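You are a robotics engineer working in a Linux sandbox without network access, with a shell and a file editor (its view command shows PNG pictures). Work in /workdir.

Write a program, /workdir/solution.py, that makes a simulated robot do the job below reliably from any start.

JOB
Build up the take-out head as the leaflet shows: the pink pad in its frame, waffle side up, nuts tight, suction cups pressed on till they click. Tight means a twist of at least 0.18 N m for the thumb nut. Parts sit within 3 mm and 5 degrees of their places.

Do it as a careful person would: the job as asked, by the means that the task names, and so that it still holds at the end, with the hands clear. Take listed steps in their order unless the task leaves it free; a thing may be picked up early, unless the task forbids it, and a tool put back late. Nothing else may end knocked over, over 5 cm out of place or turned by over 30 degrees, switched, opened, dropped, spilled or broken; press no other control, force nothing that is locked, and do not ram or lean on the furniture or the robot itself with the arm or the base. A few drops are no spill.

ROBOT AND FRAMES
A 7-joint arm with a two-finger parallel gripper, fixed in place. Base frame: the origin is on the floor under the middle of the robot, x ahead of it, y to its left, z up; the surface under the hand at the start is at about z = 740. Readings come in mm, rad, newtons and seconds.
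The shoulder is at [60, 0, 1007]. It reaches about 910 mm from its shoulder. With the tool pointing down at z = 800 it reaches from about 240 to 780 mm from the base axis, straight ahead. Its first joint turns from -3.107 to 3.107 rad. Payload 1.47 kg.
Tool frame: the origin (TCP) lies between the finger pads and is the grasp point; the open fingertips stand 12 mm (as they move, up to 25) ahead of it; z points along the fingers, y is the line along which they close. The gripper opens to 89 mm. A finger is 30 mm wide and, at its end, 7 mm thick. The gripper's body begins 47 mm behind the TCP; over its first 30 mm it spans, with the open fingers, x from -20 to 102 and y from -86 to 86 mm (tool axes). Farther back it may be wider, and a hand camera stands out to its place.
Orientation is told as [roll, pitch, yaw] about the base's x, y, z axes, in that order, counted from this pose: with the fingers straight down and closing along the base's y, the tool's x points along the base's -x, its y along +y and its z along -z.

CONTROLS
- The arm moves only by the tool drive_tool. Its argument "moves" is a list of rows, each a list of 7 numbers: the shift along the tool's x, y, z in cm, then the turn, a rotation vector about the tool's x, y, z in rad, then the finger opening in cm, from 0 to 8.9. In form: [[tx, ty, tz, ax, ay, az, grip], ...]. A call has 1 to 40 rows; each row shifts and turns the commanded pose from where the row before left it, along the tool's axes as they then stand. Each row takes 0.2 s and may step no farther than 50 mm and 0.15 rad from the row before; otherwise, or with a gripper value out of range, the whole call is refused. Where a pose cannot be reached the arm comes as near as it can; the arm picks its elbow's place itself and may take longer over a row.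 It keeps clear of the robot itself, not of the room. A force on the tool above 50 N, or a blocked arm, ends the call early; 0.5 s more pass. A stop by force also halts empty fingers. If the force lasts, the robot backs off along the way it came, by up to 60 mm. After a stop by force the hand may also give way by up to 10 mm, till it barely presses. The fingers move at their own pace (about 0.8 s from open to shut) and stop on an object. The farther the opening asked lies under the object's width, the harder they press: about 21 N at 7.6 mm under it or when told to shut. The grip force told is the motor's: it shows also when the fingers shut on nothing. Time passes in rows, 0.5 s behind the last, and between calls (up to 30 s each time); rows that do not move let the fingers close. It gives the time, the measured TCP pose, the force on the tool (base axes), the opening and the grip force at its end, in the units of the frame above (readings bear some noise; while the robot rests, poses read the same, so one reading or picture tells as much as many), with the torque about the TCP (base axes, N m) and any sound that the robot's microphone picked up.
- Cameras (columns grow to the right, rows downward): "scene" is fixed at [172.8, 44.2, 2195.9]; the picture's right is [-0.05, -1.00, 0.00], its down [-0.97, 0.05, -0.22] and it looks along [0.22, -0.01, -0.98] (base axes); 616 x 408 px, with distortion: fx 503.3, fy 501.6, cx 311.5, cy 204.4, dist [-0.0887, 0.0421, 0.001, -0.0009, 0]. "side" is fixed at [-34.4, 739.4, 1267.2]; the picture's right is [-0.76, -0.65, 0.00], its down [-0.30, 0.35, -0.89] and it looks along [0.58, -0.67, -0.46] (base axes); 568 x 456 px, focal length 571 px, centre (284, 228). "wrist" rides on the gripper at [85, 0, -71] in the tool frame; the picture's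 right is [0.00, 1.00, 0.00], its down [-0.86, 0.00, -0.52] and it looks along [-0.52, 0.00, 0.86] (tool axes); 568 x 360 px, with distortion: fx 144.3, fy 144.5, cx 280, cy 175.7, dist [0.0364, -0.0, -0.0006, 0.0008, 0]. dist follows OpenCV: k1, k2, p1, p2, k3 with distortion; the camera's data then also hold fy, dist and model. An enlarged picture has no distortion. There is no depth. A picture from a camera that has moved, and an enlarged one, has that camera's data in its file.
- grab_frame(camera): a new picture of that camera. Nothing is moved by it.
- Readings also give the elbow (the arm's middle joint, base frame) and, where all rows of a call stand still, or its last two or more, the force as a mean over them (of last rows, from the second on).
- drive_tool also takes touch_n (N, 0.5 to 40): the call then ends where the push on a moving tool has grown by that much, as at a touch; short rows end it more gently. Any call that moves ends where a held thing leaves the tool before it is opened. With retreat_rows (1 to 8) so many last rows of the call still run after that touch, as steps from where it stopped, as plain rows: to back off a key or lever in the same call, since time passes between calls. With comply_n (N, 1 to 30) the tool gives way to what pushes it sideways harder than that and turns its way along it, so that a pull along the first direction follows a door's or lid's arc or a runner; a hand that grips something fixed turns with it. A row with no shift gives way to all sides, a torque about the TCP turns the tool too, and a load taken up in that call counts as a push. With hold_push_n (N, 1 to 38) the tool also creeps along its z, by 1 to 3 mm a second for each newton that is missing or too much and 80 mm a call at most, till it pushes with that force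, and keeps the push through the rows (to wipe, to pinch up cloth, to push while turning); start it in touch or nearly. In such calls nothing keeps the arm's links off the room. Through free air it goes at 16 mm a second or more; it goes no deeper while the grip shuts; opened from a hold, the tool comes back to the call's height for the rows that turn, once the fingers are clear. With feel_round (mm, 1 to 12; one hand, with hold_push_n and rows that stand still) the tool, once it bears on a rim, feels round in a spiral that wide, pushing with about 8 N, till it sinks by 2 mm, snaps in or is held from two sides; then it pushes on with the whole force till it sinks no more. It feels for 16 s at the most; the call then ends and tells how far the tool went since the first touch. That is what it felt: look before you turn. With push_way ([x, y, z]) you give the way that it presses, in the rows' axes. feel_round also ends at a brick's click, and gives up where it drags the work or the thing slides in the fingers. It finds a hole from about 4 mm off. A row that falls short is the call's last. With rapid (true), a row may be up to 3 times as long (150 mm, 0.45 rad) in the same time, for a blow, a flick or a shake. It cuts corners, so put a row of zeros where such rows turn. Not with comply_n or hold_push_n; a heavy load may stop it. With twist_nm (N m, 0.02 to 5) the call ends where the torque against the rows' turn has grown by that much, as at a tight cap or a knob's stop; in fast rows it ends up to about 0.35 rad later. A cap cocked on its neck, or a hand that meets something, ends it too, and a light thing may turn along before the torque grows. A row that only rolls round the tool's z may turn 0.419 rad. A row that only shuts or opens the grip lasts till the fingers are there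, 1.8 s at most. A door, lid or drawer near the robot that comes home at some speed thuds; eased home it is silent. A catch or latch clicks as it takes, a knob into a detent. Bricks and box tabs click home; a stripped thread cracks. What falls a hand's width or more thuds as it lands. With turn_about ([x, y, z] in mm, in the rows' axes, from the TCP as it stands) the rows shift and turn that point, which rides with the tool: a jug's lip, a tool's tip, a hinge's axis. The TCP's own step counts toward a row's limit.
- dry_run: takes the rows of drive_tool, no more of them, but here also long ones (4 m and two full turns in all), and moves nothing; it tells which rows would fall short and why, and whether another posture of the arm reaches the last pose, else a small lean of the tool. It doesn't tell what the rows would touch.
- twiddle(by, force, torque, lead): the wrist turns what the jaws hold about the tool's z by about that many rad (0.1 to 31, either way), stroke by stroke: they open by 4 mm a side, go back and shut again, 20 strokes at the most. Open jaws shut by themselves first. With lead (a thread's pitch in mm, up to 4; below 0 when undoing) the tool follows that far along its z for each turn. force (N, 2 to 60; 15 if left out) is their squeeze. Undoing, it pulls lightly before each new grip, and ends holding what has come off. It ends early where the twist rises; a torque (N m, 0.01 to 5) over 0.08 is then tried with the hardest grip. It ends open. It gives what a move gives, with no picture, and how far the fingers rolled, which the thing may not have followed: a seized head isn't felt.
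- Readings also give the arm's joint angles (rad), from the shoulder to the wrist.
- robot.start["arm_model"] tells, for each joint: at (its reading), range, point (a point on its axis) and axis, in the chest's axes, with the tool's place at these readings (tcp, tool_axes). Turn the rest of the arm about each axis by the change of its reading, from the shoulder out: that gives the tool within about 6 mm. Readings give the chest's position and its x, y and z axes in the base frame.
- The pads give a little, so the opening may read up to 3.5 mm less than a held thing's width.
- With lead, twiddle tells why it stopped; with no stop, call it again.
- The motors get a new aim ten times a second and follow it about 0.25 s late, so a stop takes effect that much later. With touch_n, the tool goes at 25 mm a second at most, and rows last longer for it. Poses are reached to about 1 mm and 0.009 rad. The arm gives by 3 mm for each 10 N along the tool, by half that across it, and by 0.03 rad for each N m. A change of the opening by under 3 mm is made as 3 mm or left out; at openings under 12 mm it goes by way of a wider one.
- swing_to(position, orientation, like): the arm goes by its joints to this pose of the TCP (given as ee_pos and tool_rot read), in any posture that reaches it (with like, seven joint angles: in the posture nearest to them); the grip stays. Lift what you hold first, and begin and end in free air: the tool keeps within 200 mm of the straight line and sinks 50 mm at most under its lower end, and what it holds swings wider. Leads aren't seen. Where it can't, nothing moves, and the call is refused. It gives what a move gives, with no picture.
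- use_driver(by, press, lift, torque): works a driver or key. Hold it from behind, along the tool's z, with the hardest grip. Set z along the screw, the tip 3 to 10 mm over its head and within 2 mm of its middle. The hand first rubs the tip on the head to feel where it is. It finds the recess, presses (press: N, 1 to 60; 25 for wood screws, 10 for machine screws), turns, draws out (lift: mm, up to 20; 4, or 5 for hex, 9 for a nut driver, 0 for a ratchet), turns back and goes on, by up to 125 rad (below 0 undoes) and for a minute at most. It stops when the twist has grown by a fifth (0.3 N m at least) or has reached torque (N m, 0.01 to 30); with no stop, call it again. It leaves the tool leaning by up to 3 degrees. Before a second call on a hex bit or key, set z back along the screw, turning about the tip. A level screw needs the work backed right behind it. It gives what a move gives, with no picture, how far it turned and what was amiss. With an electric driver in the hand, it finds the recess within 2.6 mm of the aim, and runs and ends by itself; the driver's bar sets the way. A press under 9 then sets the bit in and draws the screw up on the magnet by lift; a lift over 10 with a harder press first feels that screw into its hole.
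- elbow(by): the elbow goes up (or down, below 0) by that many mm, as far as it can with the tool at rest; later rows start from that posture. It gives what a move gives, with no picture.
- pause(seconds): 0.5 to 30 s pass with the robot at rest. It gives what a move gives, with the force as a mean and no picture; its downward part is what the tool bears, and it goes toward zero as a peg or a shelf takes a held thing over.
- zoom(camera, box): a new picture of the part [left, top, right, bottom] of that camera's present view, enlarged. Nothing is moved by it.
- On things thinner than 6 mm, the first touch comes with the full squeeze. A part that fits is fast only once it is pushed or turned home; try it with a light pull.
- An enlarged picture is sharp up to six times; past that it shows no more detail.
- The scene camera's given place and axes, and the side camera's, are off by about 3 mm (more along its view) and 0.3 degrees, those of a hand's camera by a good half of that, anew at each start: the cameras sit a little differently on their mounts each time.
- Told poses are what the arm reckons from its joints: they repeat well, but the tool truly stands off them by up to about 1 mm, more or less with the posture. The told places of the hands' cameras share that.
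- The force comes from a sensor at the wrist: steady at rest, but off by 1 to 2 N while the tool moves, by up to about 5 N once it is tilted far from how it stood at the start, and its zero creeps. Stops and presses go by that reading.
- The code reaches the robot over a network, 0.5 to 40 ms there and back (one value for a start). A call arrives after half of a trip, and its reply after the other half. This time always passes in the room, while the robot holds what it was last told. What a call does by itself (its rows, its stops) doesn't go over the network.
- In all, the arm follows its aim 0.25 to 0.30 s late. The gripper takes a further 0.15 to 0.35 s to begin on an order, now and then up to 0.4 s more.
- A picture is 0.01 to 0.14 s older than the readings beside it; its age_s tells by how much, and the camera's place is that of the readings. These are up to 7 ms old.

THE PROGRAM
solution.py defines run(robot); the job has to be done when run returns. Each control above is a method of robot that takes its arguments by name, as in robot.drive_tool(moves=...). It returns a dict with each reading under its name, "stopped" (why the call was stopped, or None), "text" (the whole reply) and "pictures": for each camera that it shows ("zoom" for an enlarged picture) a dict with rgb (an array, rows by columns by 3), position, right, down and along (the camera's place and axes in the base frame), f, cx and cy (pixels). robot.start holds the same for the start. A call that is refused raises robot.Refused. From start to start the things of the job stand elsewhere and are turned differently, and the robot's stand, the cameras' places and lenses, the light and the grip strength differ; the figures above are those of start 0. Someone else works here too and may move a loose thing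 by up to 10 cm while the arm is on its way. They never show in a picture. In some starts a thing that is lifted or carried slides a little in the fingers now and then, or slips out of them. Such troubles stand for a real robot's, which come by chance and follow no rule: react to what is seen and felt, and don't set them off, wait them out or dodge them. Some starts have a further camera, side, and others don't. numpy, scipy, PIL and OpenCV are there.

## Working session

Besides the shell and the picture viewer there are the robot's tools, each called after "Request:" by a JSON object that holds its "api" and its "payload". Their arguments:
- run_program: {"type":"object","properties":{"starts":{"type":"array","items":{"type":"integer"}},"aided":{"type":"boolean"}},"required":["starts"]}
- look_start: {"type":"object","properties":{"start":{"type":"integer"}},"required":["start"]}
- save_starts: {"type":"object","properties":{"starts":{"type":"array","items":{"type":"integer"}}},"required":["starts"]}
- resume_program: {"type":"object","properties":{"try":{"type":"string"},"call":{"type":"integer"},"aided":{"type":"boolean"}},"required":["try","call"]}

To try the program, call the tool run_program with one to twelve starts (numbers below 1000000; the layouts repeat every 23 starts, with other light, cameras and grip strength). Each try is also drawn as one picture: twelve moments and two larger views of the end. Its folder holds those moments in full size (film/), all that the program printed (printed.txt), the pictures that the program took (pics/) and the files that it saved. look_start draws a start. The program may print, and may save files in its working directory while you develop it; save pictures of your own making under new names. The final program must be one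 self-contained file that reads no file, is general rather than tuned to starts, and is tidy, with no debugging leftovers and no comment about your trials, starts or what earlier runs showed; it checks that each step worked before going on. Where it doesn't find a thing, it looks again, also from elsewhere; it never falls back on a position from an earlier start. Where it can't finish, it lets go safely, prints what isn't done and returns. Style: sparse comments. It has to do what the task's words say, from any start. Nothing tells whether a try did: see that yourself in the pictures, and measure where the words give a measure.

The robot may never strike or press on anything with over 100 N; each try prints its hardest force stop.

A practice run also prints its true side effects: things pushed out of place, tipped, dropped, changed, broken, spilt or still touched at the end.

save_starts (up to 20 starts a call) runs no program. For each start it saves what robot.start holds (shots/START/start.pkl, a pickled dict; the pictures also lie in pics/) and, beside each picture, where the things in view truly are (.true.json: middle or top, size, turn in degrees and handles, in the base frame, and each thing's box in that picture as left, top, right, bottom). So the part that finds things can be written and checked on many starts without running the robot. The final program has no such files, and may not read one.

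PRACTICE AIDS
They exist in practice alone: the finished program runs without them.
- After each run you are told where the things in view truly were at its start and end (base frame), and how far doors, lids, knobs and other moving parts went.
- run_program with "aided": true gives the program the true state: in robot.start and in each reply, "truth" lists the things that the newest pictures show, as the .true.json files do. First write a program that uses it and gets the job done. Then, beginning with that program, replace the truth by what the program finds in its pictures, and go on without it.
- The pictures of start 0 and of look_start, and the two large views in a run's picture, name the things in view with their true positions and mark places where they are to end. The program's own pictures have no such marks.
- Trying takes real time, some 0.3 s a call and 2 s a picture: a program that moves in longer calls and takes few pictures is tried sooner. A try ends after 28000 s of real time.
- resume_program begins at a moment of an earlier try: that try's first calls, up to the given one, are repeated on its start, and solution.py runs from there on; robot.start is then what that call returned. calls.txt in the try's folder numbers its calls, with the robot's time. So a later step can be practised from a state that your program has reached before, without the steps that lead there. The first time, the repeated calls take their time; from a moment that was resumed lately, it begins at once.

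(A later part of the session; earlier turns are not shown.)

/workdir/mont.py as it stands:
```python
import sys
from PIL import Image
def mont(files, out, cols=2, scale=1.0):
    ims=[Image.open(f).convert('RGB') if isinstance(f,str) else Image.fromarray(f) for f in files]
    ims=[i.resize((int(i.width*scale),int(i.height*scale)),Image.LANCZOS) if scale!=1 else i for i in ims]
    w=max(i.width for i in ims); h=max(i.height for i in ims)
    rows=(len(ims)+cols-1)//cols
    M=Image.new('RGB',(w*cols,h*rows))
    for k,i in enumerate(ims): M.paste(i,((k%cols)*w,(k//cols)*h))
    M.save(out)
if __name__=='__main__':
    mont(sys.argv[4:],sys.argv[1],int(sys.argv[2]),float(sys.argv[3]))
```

```bash
cd /workdir; ls runs; D=$(ls -d runs/* | tail -1); cat $D/printed.txt; ls $D $D/pics | head -40
```

```text
002_start0
003_start0
go [600  20 950] [0, 0, 0.0] g88.9 -> 2.4 [600.0, 19.7, 949.4] [-0.002, 0.002, 0.0] F [-0.1, 0.0, -0.1] M [-0.02, -0.02, 0.01] 88.7 0.0 None []
time: 2.4
ee_pos: [600.0, 19.7, 949.4]
tool_rot: [-0.002, 0.002, 0.0]
contact_force: [-0.1, 0.0, -0.1]
moment: [-0.02, -0.02, 0.01]
finger_gap: 88.7
gripper_force: 0.0
joint angles: [-0.164, 0.255, 0.223, 1.777, -0.063, 1.119, -3.06]
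elbow: [184.0, -9.3, 1278.0]
joints allow a turn about the tool's z of: [6.283, 0.0]
chest position: [0.2, -0.3, 1007.2]
chest axes: [[1.0, -0.0001, 0.0], [0.0001, 1.0, 0.0], [0.0, 0.0, 1.0]]
['stopped', 'text', 'time', 'ee_pos', 'tool_rot', 'contact_force', 'moment', 'finger_gap', 'gripper_force', 'joint angles', 'elbow', "joints allow a turn about the tool's z of", 'chest position', 'chest axes', 'truth', 'pictures']
go [600  20 880] None g88.9 -> 4.0 [599.9, 20.2, 879.9] [0.0, 0.002, 0.0] F [-0.1, 0.1, -0.2] M [-0.03, -0.02, 0.01] 88.7 0.1 None []
time: 4.0
ee_pos: [599.9, 20.2, 879.9]
tool_rot: [0.0, 0.002, 0.0]
contact_force: [-0.1, 0.1, -0.2]
mean force: [0.2, -0.04, -0.31]
moment: [-0.03, -0.02, 0.01]
finger_gap: 88.7
gripper_force: 0.1
joint angles: [-0.161, 0.332, 0.218, 1.883, -0.087, 0.937, -3.044]
elbow: [204.0, -12.0, 1267.0]
joints allow a turn about the tool's z of: [6.283, 0.0]
chest position: [0.2, -0.2, 1007.2]
chest axes: [[1.0, 0.0, 0.0], [0.0, 1.0, 0.0], [0.0, 0.0, 1.0]]
2.61 times; it has an f, cx and cy of its own {'position': array([515.4,  21.3, 950.1]), 'right': array([ 5.e-04,  1.e+00, -8.e-04]), 'down': array([ 0.8569, -0.    ,  0.5155]), 'along': array([ 0.5155, -0.0009, -0.8569]), 'f': 376.3, 'cx': 284.7, 'cy': 182.3, 'age_s': 0.048}
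{}
 -> 5.5 [599.9, 20.2, 880.0] [0.0, 0.002, 0.0] F [0.0, 0.2, -0.1] M [-0.03, -0.01, 0.01] 88.7 0.0 None []
go [615 -80 850] None g88.9 -> 7.1 [615.1, -80.4, 850.1] [0.0, 0.0, 0.0] F [0.0, 0.1, 0.0] M [-0.01, -0.01, 0.0] 88.7 0.1 None []
go [615 -30 850] None g88.9 -> 8.5 [615.1, -29.9, 850.1] [-0.002, 0.0, 0.0] F [-0.1, -0.2, -0.1] M [0.03, -0.03, -0.01] 88.7 0.0 None []
go [615  70 850] None g88.9 -> 10.1 [614.9, 69.6, 850.0] [-0.002, 0.0, 0.0] F [0.0, 0.0, -0.5] M [-0.01, -0.01, 0.0] 88.7 0.1 None []
go [615 120 850] None g88.9 -> 11.5 [614.5, 120.1, 850.5] [-0.002, 0.0, 0.0] F [-0.4, 0.0, 0.1] M [0.0, -0.05, 0.01] 88.7 0.1 None []
go [615  20 870] [0, 0, 0.8] g88.9 -> 14.1 [614.8, 32.3, 866.5] [-0.004, 0.0, 0.709] F [-0.5, -0.3, -0.2] M [0.03, -0.07, 0.0] 88.7 0.0 None []
[-0.953, 1.47, 1.758, 1.726, -1.443, 1.738, -3.058]
go [615  20 870] [0, 0, 1.57] g88.9 -> 15.7 [615.2, 30.6, 867.8] [-0.003, -0.001, 0.718] F [-0.2, 0.2, -0.3] M [-0.03, -0.03, 0.0] 88.7 0.2 None []
[-0.929, 1.581, 1.85, 1.724, -1.543, 1.847, -3.061]
go [615  20 870] [0, 0, 2.3] g88.9 -> 16.5 [614.9, 30.9, 867.3] [-0.003, 0.0, 0.718] F [-0.1, 0.2, -0.5] M [-0.02, -0.02, -0.01] 88.7 0.0 None []
[-0.929, 1.581, 1.848, 1.724, -1.541, 1.847, -3.061]
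go [615  20 870] [0, 0, 3.14] g88.9 -> 17.3 [614.9, 30.9, 867.3] [-0.003, 0.0, 0.718] F [-0.1, 0.3, -0.4] M [-0.05, -0.02, -0.01] 88.7 0.0 None []
[-0.929, 1.581, 1.848, 1.724, -1.541, 1.847, -3.061]
go [615  20 900] [0, 0, 1.57] g88.9 -> 20.3 [615.1, 31.0, 897.1] [0.0, -0.002, -0.859] F [0.1, -0.1, -0.4] M [0.02, 0.0, 0.0] 88.7 0.1 None []
go [459  24 860] [0, 0, 0] g88.9 -> 23.4 [734.7, 129.7, 857.9] [-0.002, 0.0, -2.428] F [0.0, -0.3, -0.3] M [0.02, 0.01, 0.01] 88.7 0.0 None []
go [459  24 830] None g88.9 -> 24.6 [735.0, 130.1, 827.4] [-0.002, 0.0, -2.426] F [-0.2, 0.1, 0.1] M [-0.02, -0.03, -0.01] 88.7 0.0 None []
go [ 493 -106  820] None g88.9 -> 26.3 [624.5, 205.9, 817.9] [-0.002, 0.002, -2.426] F [-0.3, 0.1, 0.0] M [-0.01, -0.05, 0.01] 88.7 0.0 None []
go [ 493 -106  790] None g88.9 -> 27.5 [624.7, 205.8, 788.1] [-0.002, 0.002, -2.426] F [-0.4, 0.0, -0.2] M [0.01, -0.06, 0.0] 88.7 0.0 None []
go [ 400 -100  820] None g88.9 -> 28.7 [698.8, 261.2, 817.6] [-0.003, -0.002, -2.43] F [-0.1, -0.7, 0.1] M [0.08, -0.03, 0.0] 88.7 0.1 None []
go [ 400 -100  785] None g89 -> 30.5 [697.8, 262.1, 783.0] [-0.002, 0.0, -2.426] F [0.0, 0.0, -0.4] M [0.0, -0.01, 0.0] 88.7 0.1 None []
go [ 400 -100  745] None g89 -> 33.4 [698.6, 262.5, 753.5] [-0.002, 0.0, -2.428] F [-0.4, -0.1, 0.2] M [0.02, -0.05, -0.01] 88.7 0.0 stopped in row 12: the force on the tool changed by as much as was asked; the commanded pose now lies on the row's line, as far along as the tool got []
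go [ 400 -100  785] None g60 -> 35.1 [634.4, 185.0, 763.6] [-0.007, 0.04, -2.391] F [4.2, 3.5, -1.6] M [0.0, 0.05, 0.2] 59.9 0.1 stopped in row 5: the force on the tool passed its limit at 71 N (the readings are from after the stop); the commanded pose is now the measured one []
go [ 400 -100  745] None g60 -> 39.0 [635.3, 185.1, 763.1] [-0.003, 0.038, -2.403] F [0.3, 0.5, -0.2] M [0.03, -0.05, 0.03] 59.9 0.1 stopped in row 2: the force on the tool changed by as much as was asked; the commanded pose now lies on the row's line, as far along as the tool got []
go [ 400 -100  785] None g45 -> 39.9 [631.8, 184.8, 765.5] [-0.007, 0.061, -2.349] F [-0.1, -0.1, 0.3] M [0.04, -0.02, -0.01] 50.0 0.1 stopped in row 2: the force on the tool passed its limit at 50 N (the readings are from after the stop); the commanded pose is now the measured one []
go [ 400 -100  745] None g45 -> 43.8 [628.0, 180.4, 765.7] [-0.004, 0.058, -2.363] F [-1.9, -0.3, 3.1] M [-0.11, -0.01, -0.05] 45.2 0.0 stopped in row 2: the force on the tool changed by as much as was asked; the commanded pose now lies on the row's line, as far along as the tool got []
go [ 400 -100  785] None g26 -> 44.8 [604.8, 174.4, 770.0] [-0.01, 0.086, -2.306] F [-0.4, 0.4, 0.2] M [-0.05, -0.05, -0.01] 26.5 0.1 stopped in row 3: the force on the tool passed its limit at 53 N (the readings are from after the stop); the commanded pose is now the measured one []
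go [ 400 -100  745] None g26 -> 47.6 [602.7, 172.8, 770.2] [-0.012, 0.085, -2.314] F [0.3, 0.8, -0.3] M [0.03, 0.01, 0.02] 25.6 0.1 stopped in row 2: the force on the tool changed by as much as was asked; the commanded pose now lies on the row's line, as far along as the tool got []
go [ 400 -100  785] None g20 -> 48.6 [584.9, 169.5, 776.1] [-0.019, 0.115, -2.278] F [-0.2, 3.0, -0.3] M [0.02, -0.02, 0.01] 19.3 0.1 stopped in row 3: the force on the tool passed its limit at 50 N (the readings are from after the stop); the commanded pose is now the measured one []
go [ 400 -100  745] None g20 -> 51.5 [586.0, 169.6, 777.0] [-0.018, 0.113, -2.281] F [-0.2, 0.8, -0.1] M [0.03, -0.06, 0.0] 19.3 0.1 stopped in row 2: the force on the tool changed by as much as was asked; the commanded pose now lies on the row's line, as far along as the tool got []
go [ 400 -100  785] None g10 -> 54.8 [399.8, -101.1, 784.4] [-0.016, 0.11, -2.281] F [-0.6, -0.1, -0.3] M [0.02, -0.09, -0.02] 10.4 0.1 None []
go [ 400 -100  745] None g10 -> 57.0 [400.8, -100.6, 767.6] [-0.016, 0.11, -2.281] F [-0.6, 0.1, 0.2] M [0.02, -0.05, -0.01] 10.4 0.1 stopped in row 8: the force on the tool changed by as much as was asked; the commanded pose now lies on the row's line, as far along as the tool got []
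go [ 400 -100  785] None g0 -> 58.7 [399.6, -100.4, 785.1] [-0.016, 0.11, -2.281] F [-0.3, 0.1, -0.4] M [0.0, -0.05, -0.01] 0.0 15.6 None []
go [ 400 -100  745] None g0 -> 61.0 [399.5, -99.4, 766.8] [-0.016, 0.11, -2.281] F [-0.8, 0.2, 0.3] M [0.01, -0.08, -0.01] 0.0 15.5 stopped in row 9: the force on the tool changed by as much as was asked; the commanded pose now lies on the row's line, as far along as the tool got []
time: 61.0
ee_pos: [399.5, -99.4, 766.8]
tool_rot: [-0.016, 0.11, -2.281]
contact_force: [-0.8, 0.2, 0.3]
moment: [0.01, -0.08, -0.01]
finger_gap: 0.0
gripper_force: 15.5
joint angles: [-1.97, 1.625, 1.571, 2.56, -1.555, 1.515, -0.272]
elbow: [-6.0, -290.0, 991.0]
joints allow a turn about the tool's z of: [3.316, -2.618]
chest position: [0.2, -0.2, 1007.2]
chest axes: [[1.0, 0.0, 0.0], [0.0, 1.0, 0.0], [0.0, 0.0, 1.0]]
stops so far: 4, the hardest at 71 N
stopped in row 9: the force on the tool changed by as much as was asked; the commanded pose now lies on the row's line, as far along as the tool got
go [ 400 -100  785] None g89 -> 62.3 [400.0, -101.1, 784.8] [-0.018, 0.115, -2.281] F [0.0, -0.1, -0.2] M [0.03, 0.0, -0.01] 88.4 0.0 None []
go [320 -74 790] None g89 -> 63.9 [319.9, -74.4, 789.5] [-0.018, 0.115, -2.281] F [-0.3, -0.5, 0.3] M [0.07, -0.04, -0.01] 88.4 0.1 None []
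runs/003_start0:
calls.txt
film
film.png
log.pkl
pics
printed.txt
solution.py

runs/003_start0/pics:
000_scene.json
000_scene.png
000_side.json
000_side.png
000_wrist.json
000_wrist.png
003_zoom.json
003_zoom.png
007_zoom.json
007_zoom.png
009_zoom.json
009_zoom.png
011_zoom.json
011_zoom.png
014_zoom.json
014_zoom.png
016_zoom.json
016_zoom.png
018_zoom.json
018_zoom.png
021_zoom.json
021_zoom.png
023_zoom.json
023_zoom.png
028_zoom.json
028_zoom.png
030_zoom.json
030_zoom.png
032_zoom.json
032_zoom.png
```

```bash
cd /workdir; P=runs/003_start0/pics; python3 mont.py tmp/a.png 2 1 $P/0{03,07,09,11,14,16}_zoom.png; cat runs/003_start0/calls.txt | head -12
```

```text
1 2.4 s drive_tool
2 4.0 s drive_tool
3 4.0 s zoom
4 5.5 s pause
5 7.1 s drive_tool
6 7.1 s zoom
7 8.5 s drive_tool
8 8.5 s zoom
9 10.1 s drive_tool
10 10.1 s zoom
11 11.5 s drive_tool
12 11.5 s zoom
```

View /workdir/tmp/a.png

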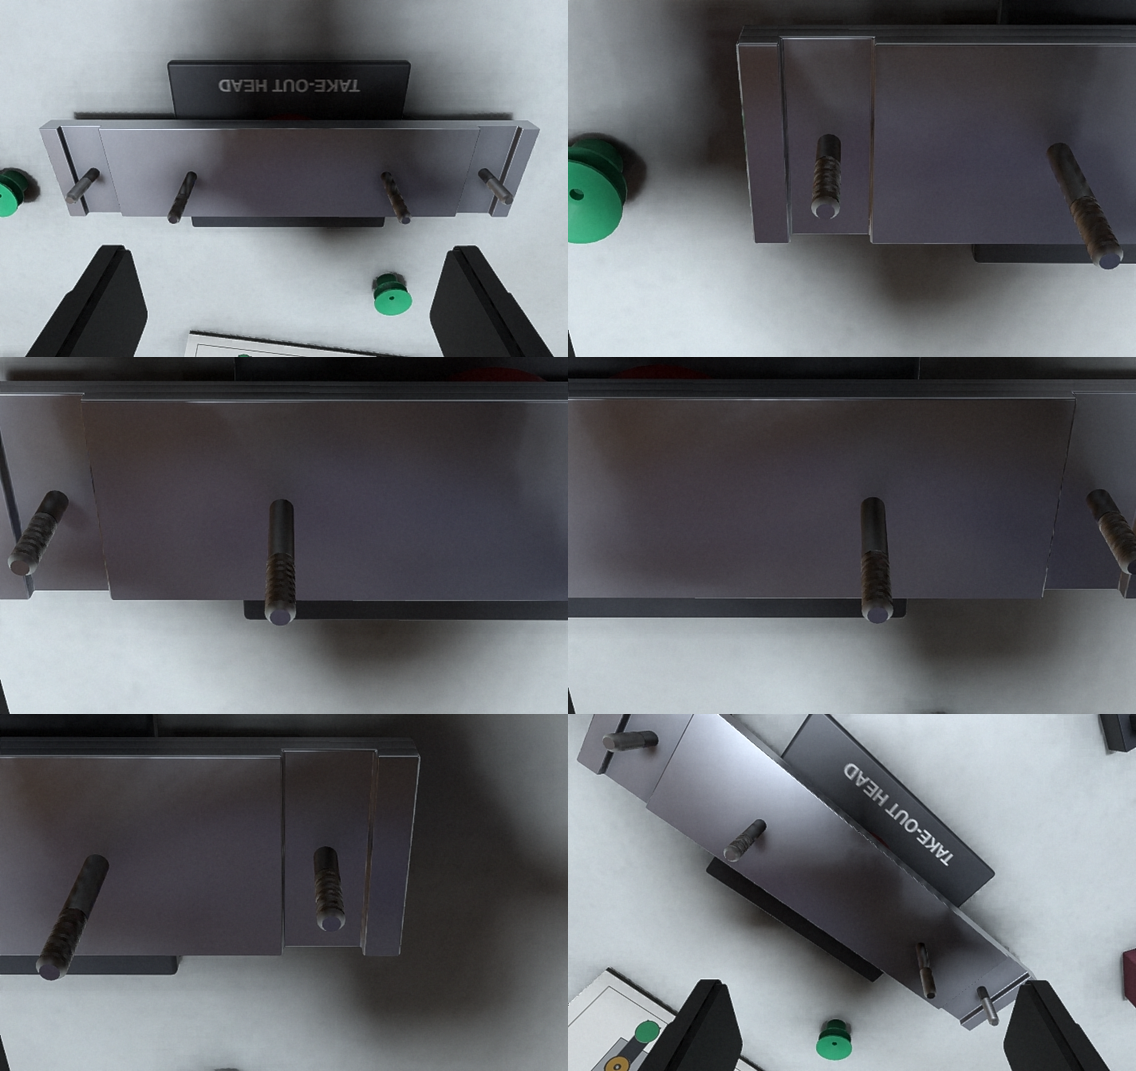

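View /workdir/runs/003_start0/film.png

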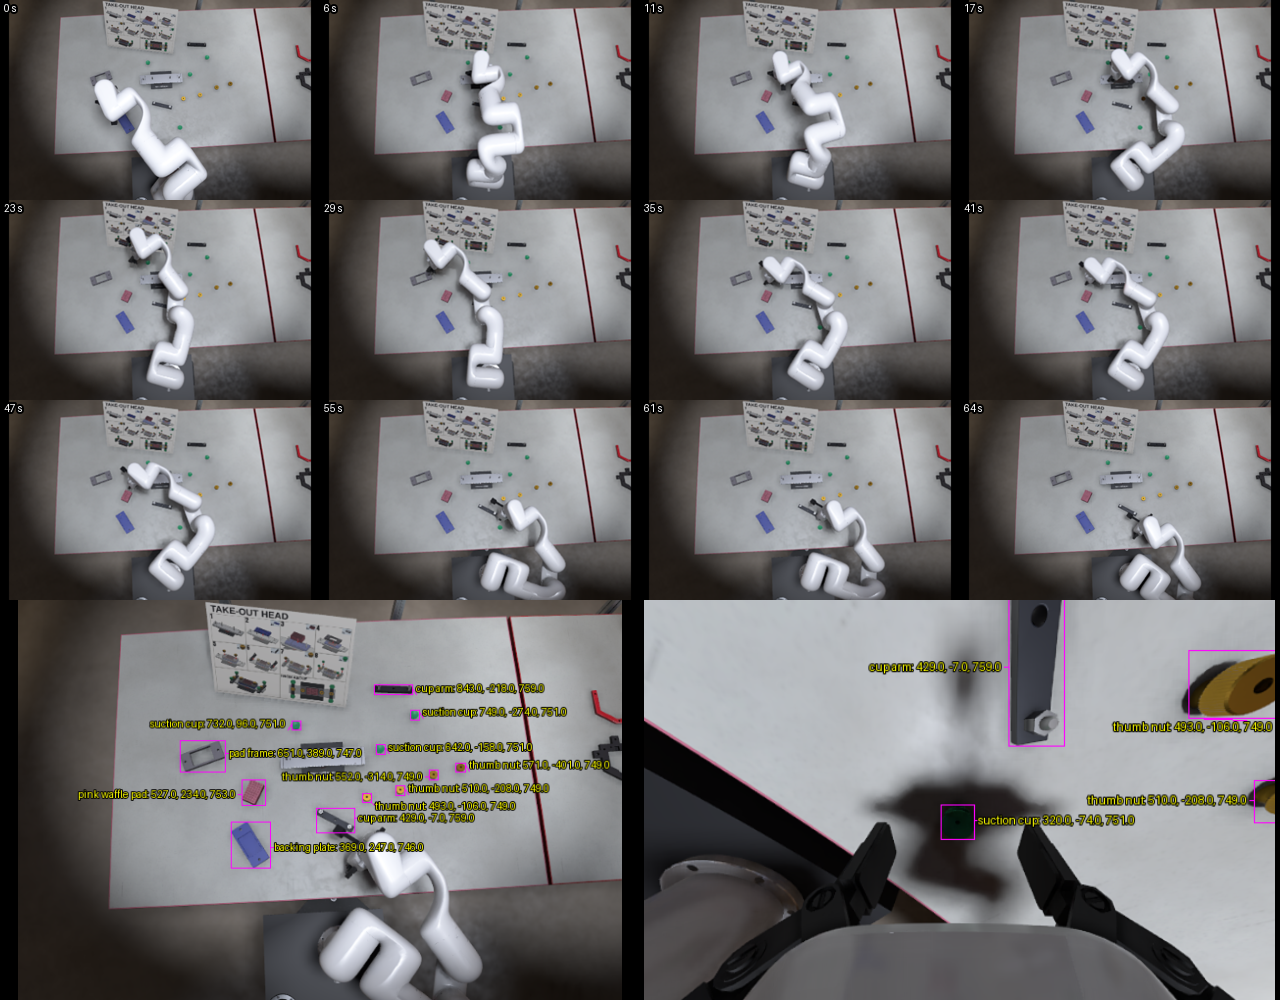

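```bash
cd /workdir
cat > explib.py <<'EOF'
import math, pickle, time
import numpy as np, cv2
from scipy.spatial.transform import Rotation
DOWN=np.diag([-1.,1,-1])
def rot(v): return cv2.Rodrigues(np.asarray(v,float))[0]
def rotvec(R): return Rotation.from_matrix(R).as_rotvec()
def rz(a): return rot([0,0,a])
def wrap(a): return (a+math.pi)%(2*math.pi)-math.pi
def tool_R(yaw,tilt=0.): return rz(yaw)@DOWN@rot([0,tilt,0])
class Kin:
    def __init__(s,start):
        m=start['arm_model']; o=np.array(start['chest position'])
        s.q0=np.array(m['at']); s.lo,s.hi=np.array(m['range']).T
        s.pts=np.array(m['point'])+o; a=np.array(m['axis']); s.axes=a/np.linalg.norm(a,axis=1)[:,None]
        s.p0=np.array(m['tcp'])+o; s.R0=Rotation.from_matrix(np.array(m['tool_axes']).T).as_matrix(); s.sh=s.pts[0]
    def fk(s,q):
        R=np.eye(3); t=np.zeros(3); P=[];A=[]
        for d,pt,ax in zip(q-s.q0,s.pts,s.axes):
            P.append(R@pt+t); A.append(R@ax); Q=rot(ax*d); t=t+R@(pt-Q@pt); R=R@Q
        return R@s.p0+t,R@s.R0,np.array(P),np.array(A)
    def az(s,p): return math.atan2(p[1]-s.sh[1],p[0]-s.sh[0])
    def ik(s,p,R):
        a=s.az(p); yaw=math.atan2(-R[1,1]*0-R[0,1],R[1,1])
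        q=np.array([a,.3,0,1.8,0,1.,wrap(a-yaw-math.pi)]); free=[0,1,3,4,5,6]
        for _ in range(60):
            pp,RR,P,A=s.fk(q); e=np.r_[(p-pp)/300,rotvec(R@RR.T)]
            if np.abs(e).max()<3e-4:
                q[6]=wrap(q[6]); return q
            J=np.vstack([np.cross(A,pp-P).T/300,A.T])[:,free]
            d=np.linalg.solve(J.T@J+1e-4*np.eye(6),J.T@e); q[free]+=d*min(1,.4/np.abs(d).max())
        return None
class H:
    def __init__(s,robot):
        s.r=robot; s.last=robot.start; s.k=Kin(robot.start); s.sync(); s.g=s.last['finger_gap']; s.log=[]; s.quiet=False
    def meas(s): return np.array(s.last['ee_pos']),Rotation.from_euler('xyz',s.last['tool_rot']).as_matrix()@DOWN
    def sync(s): s.p,s.R=s.meas()
    def split(s,p,R):
        ax=np.cross([0,0,-1.],R[:,2]); n=np.linalg.norm(ax); tv=ax*(math.asin(min(n,1))/n if n>1e-9 else 1)
        Y=rot(-tv)@R; return tv,(math.atan2(-Y[0,1],Y[1,1])-s.k.az(p))%(2*math.pi)
    def swing(s,p,R):
        p=np.array(p,float); q=s.k.ik(p,R)
        r=s.r.swing_to(position=list(map(float,p)),orientation=list(map(float,Rotation.from_matrix(R@DOWN).as_euler('xyz'))),like=list(map(float,q)))
        s.show(r,f'swing {p}'); s.sync(); print('   want',q.round(2),'got',r['joint angles'])
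    def go(s,p,R=None,g=None,still=0,step=45,strict=True,**k):
        if g is not None: s.g=g
        p=np.array(p,float); R=s.R if R is None else R
        t0,f0=s.split(s.p,s.R); t1,f1=s.split(p,R)
        n=int(max(1,np.ceil(np.linalg.norm(p-s.p)/step),np.ceil((abs(f1-f0)+abs(s.k.az(p)-s.k.az(s.p))+np.linalg.norm(t1-t0))/.14)))
        rows=[]; pc,Rc=s.p,s.R; p0=s.p
        for i in range(1,n+1):
            u=i/n; pn=p0+(p-p0)*u; Rn=rot(t0+(t1-t0)*u)@tool_R(f0+(f1-f0)*u+s.k.az(pn))
            rows.append([*(Rc.T@(pn-pc)/10),*rotvec(Rc.T@Rn),s.g/10]); pc,Rc=pn,Rn
        rows+=[[0]*6+[s.g/10]]*still
        while rows:
            r=s.r.drive_tool(moves=[list(map(float,x)) for x in rows[:40]],**k); rows=rows[40:]
            if r['stopped']: break
        s.show(r,f'go {np.round(p,1)} g{s.g}'); s.p,s.R=p,R
        m,Rm=s.meas()
        if r['stopped'] and 'row\'s line' in r['stopped']:
            d=(p-p0)/np.linalg.norm(p-p0); s.p=p0+d*((m-p0)@d)
        elif r['stopped']: s.sync()
        elif strict and (np.linalg.norm(m-p)>3 or np.linalg.norm(rotvec(Rm.T@R))>.02):
            print(r['text']); s.save(); raise RuntimeError('short')
        return r
    def show(s,r,tag=''):
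        s.last=r
        if not s.quiet: print(tag,'->',r['time'],r['ee_pos'],r['tool_rot'],'F',r['contact_force'],'M',r['moment'],r['finger_gap'],r['gripper_force'],(r['stopped'] or '')[:60],r.get('sound',''))
    def cam(s):
        p,R=s.meas()
        return p+R@[85,0,-71], R@np.array([[0,1,0],[-.857,0,-.515],[-.515,0,.857]]).T
    def keep(s,r,cam,tag): s.log.append((tag,{k:v for k,v in s.last.items() if k!='pictures'},r['pictures'][cam])); return r
    def frame(s,cam,tag=''): return s.keep(s.r.grab_frame(camera=cam),cam,tag)
    def zoom(s,P,k,tag=''):
        c,C=s.cam(); v=C.T@(np.array(P)-c); x=v[:2]/v[2]; x=x*(1+.0364*x@x)
        u=x*144.3+[280,175.7]; w,h=568/k/2,360/k/2
        u=np.clip(u,[w,h],[568-w,360-h])
        return s.keep(s.r.zoom(camera='wrist',box=[float(u[0]-w),float(u[1]-h),float(u[0]+w),float(u[1]+h)]),'zoom',tag)
    def save(s): pickle.dump(s.log,open('log.pkl','wb'))
EOF
cat > exp.py <<'EOF'
def run(robot):
    h=H(robot); h.quiet=True
    a=-.95; h.swing([60+330*math.cos(a),330*math.sin(a),1020],tool_R(a+math.pi))
    h.frame('scene','scene')
    for i in range(3):
        for j in range(3):
            h.keep(robot.zoom(camera='scene',box=[i*198,j*131,i*198+220,j*131+146]),'zoom','tile')
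    h.go([430,100,1020],tool_R(.26-.3)); h.frame('wrist','wrist')
    h.save()
EOF
cat explib.py exp.py > solution.py; python3 - <<'EOF'
exec(open('explib.py').read())
st=pickle.load(open('shots/0/start.pkl','rb')); k=Kin(st)
for tag,r,p in pickle.load(open('runs/003_start0/log.pkl','rb')):
    pp,R,_,_=k.fk(np.array(r['joint angles'])); print((pp-r['ee_pos']).round(1), end=' ')
print()
for z in (755,800,850,900):
  for t in (0,10,20,30,40,50,60):
    best=0
    for d in range(700,900,2):
        q=k.ik(np.array([60.+d,0,z]),tool_R(math.pi,-math.radians(t)*-1))
        if q is not None and (q>k.lo).all() and (q<k.hi).all(): best=d; qb=q
        else: break
    print(z,t,best,qb.round(2))
EOF
```

```text
[ 0.2 -0.1 -0.3] [-0.1 -0.  -0.1] [ 0.  -0.2  0.5] [0.5 0.6 0.6] [ 0.5 -0.5  0.3] [0.  0.1 0.5] [ 0.  -0.4  0.6] [-0.3 -0.5  0.1] [-0.3 -0.5  0.1] [ 0.5 -0.7  0.8] [-0.1 -0.1 -0.1] [ 0.5 -0.4  0.5] [ 0.  -0.2 -0.1] 
755 0 724 [ 0.    1.34  0.    0.51 -0.    1.29  0.  ]
755 10 766 [ 0.    1.39  0.    0.47 -0.    1.11  0.  ]
755 20 802 [ 0.    1.4   0.    0.52 -0.    0.87  0.  ]
755 30 832 [ 0.    1.43  0.    0.55 -0.    0.64  0.  ]
755 40 856 [ 0.    1.54  0.    0.44 -0.    0.46  0.  ]
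755 50 868 [ 0.    1.57  0.    0.51 -0.    0.19  0.  ]
755 60 870 [-0.    1.64  0.    0.5  -0.   -0.05  0.  ]
800 0 722 [ 0.    1.25  0.    0.55 -0.    1.34  0.  ]
800 10 766 [ 0.    1.32  0.    0.47 -0.    1.17  0.  ]
800 20 804 [ 0.    1.34  0.    0.51 -0.    0.95  0.  ]
800 30 836 [ 0.    1.37  0.    0.54 -0.    0.71  0.  ]
800 40 862 [ 0.    1.46  0.    0.47 -0.    0.51  0.  ]
800 50 878 [ 0.    1.54  0.    0.44 -0.    0.29  0.  ]
800 60 882 [-0.    1.56  0.    0.52 -0.    0.01  0.  ]
850 0 718 [ 0.    1.2   0.    0.5  -0.    1.44  0.  ]
850 10 762 [ 0.    1.23  0.    0.49 -0.    1.24  0.  ]
850 20 802 [ 0.    1.26  0.    0.51 -0.    1.02  0.  ]
850 30 838 [ 0.    1.35  0.    0.43 -0.    0.84  0.  ]
850 40 864 [ 0.    1.34  0.    0.54 -0.    0.56  0.  ]
850 50 884 [ 0.    1.44  0.    0.48 -0.    0.35  0.  ]
850 60 892 [ 0.    1.48  0.    0.52 -0.    0.09  0.  ]
900 0 710 [ 0.    1.18  0.    0.4  -0.    1.56  0.  ]
900 10 754 [ 0.    1.14  0.    0.51 -0.    1.31  0.  ]
900 20 796 [ 0.    1.17  0.    0.53 -0.    1.09  0.  ]
900 30 834 [ 0.    1.24  0.    0.49 -0.    0.89  0.  ]
900 40 864 [ 0.    1.28  0.    0.52 -0.    0.65  0.  ]
900 50 886 [ 0.    1.35  0.    0.51 -0.    0.42  0.  ]
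900 60 898 [ 0.    1.41  0.    0.51 -0.    0.18  0.  ]
```

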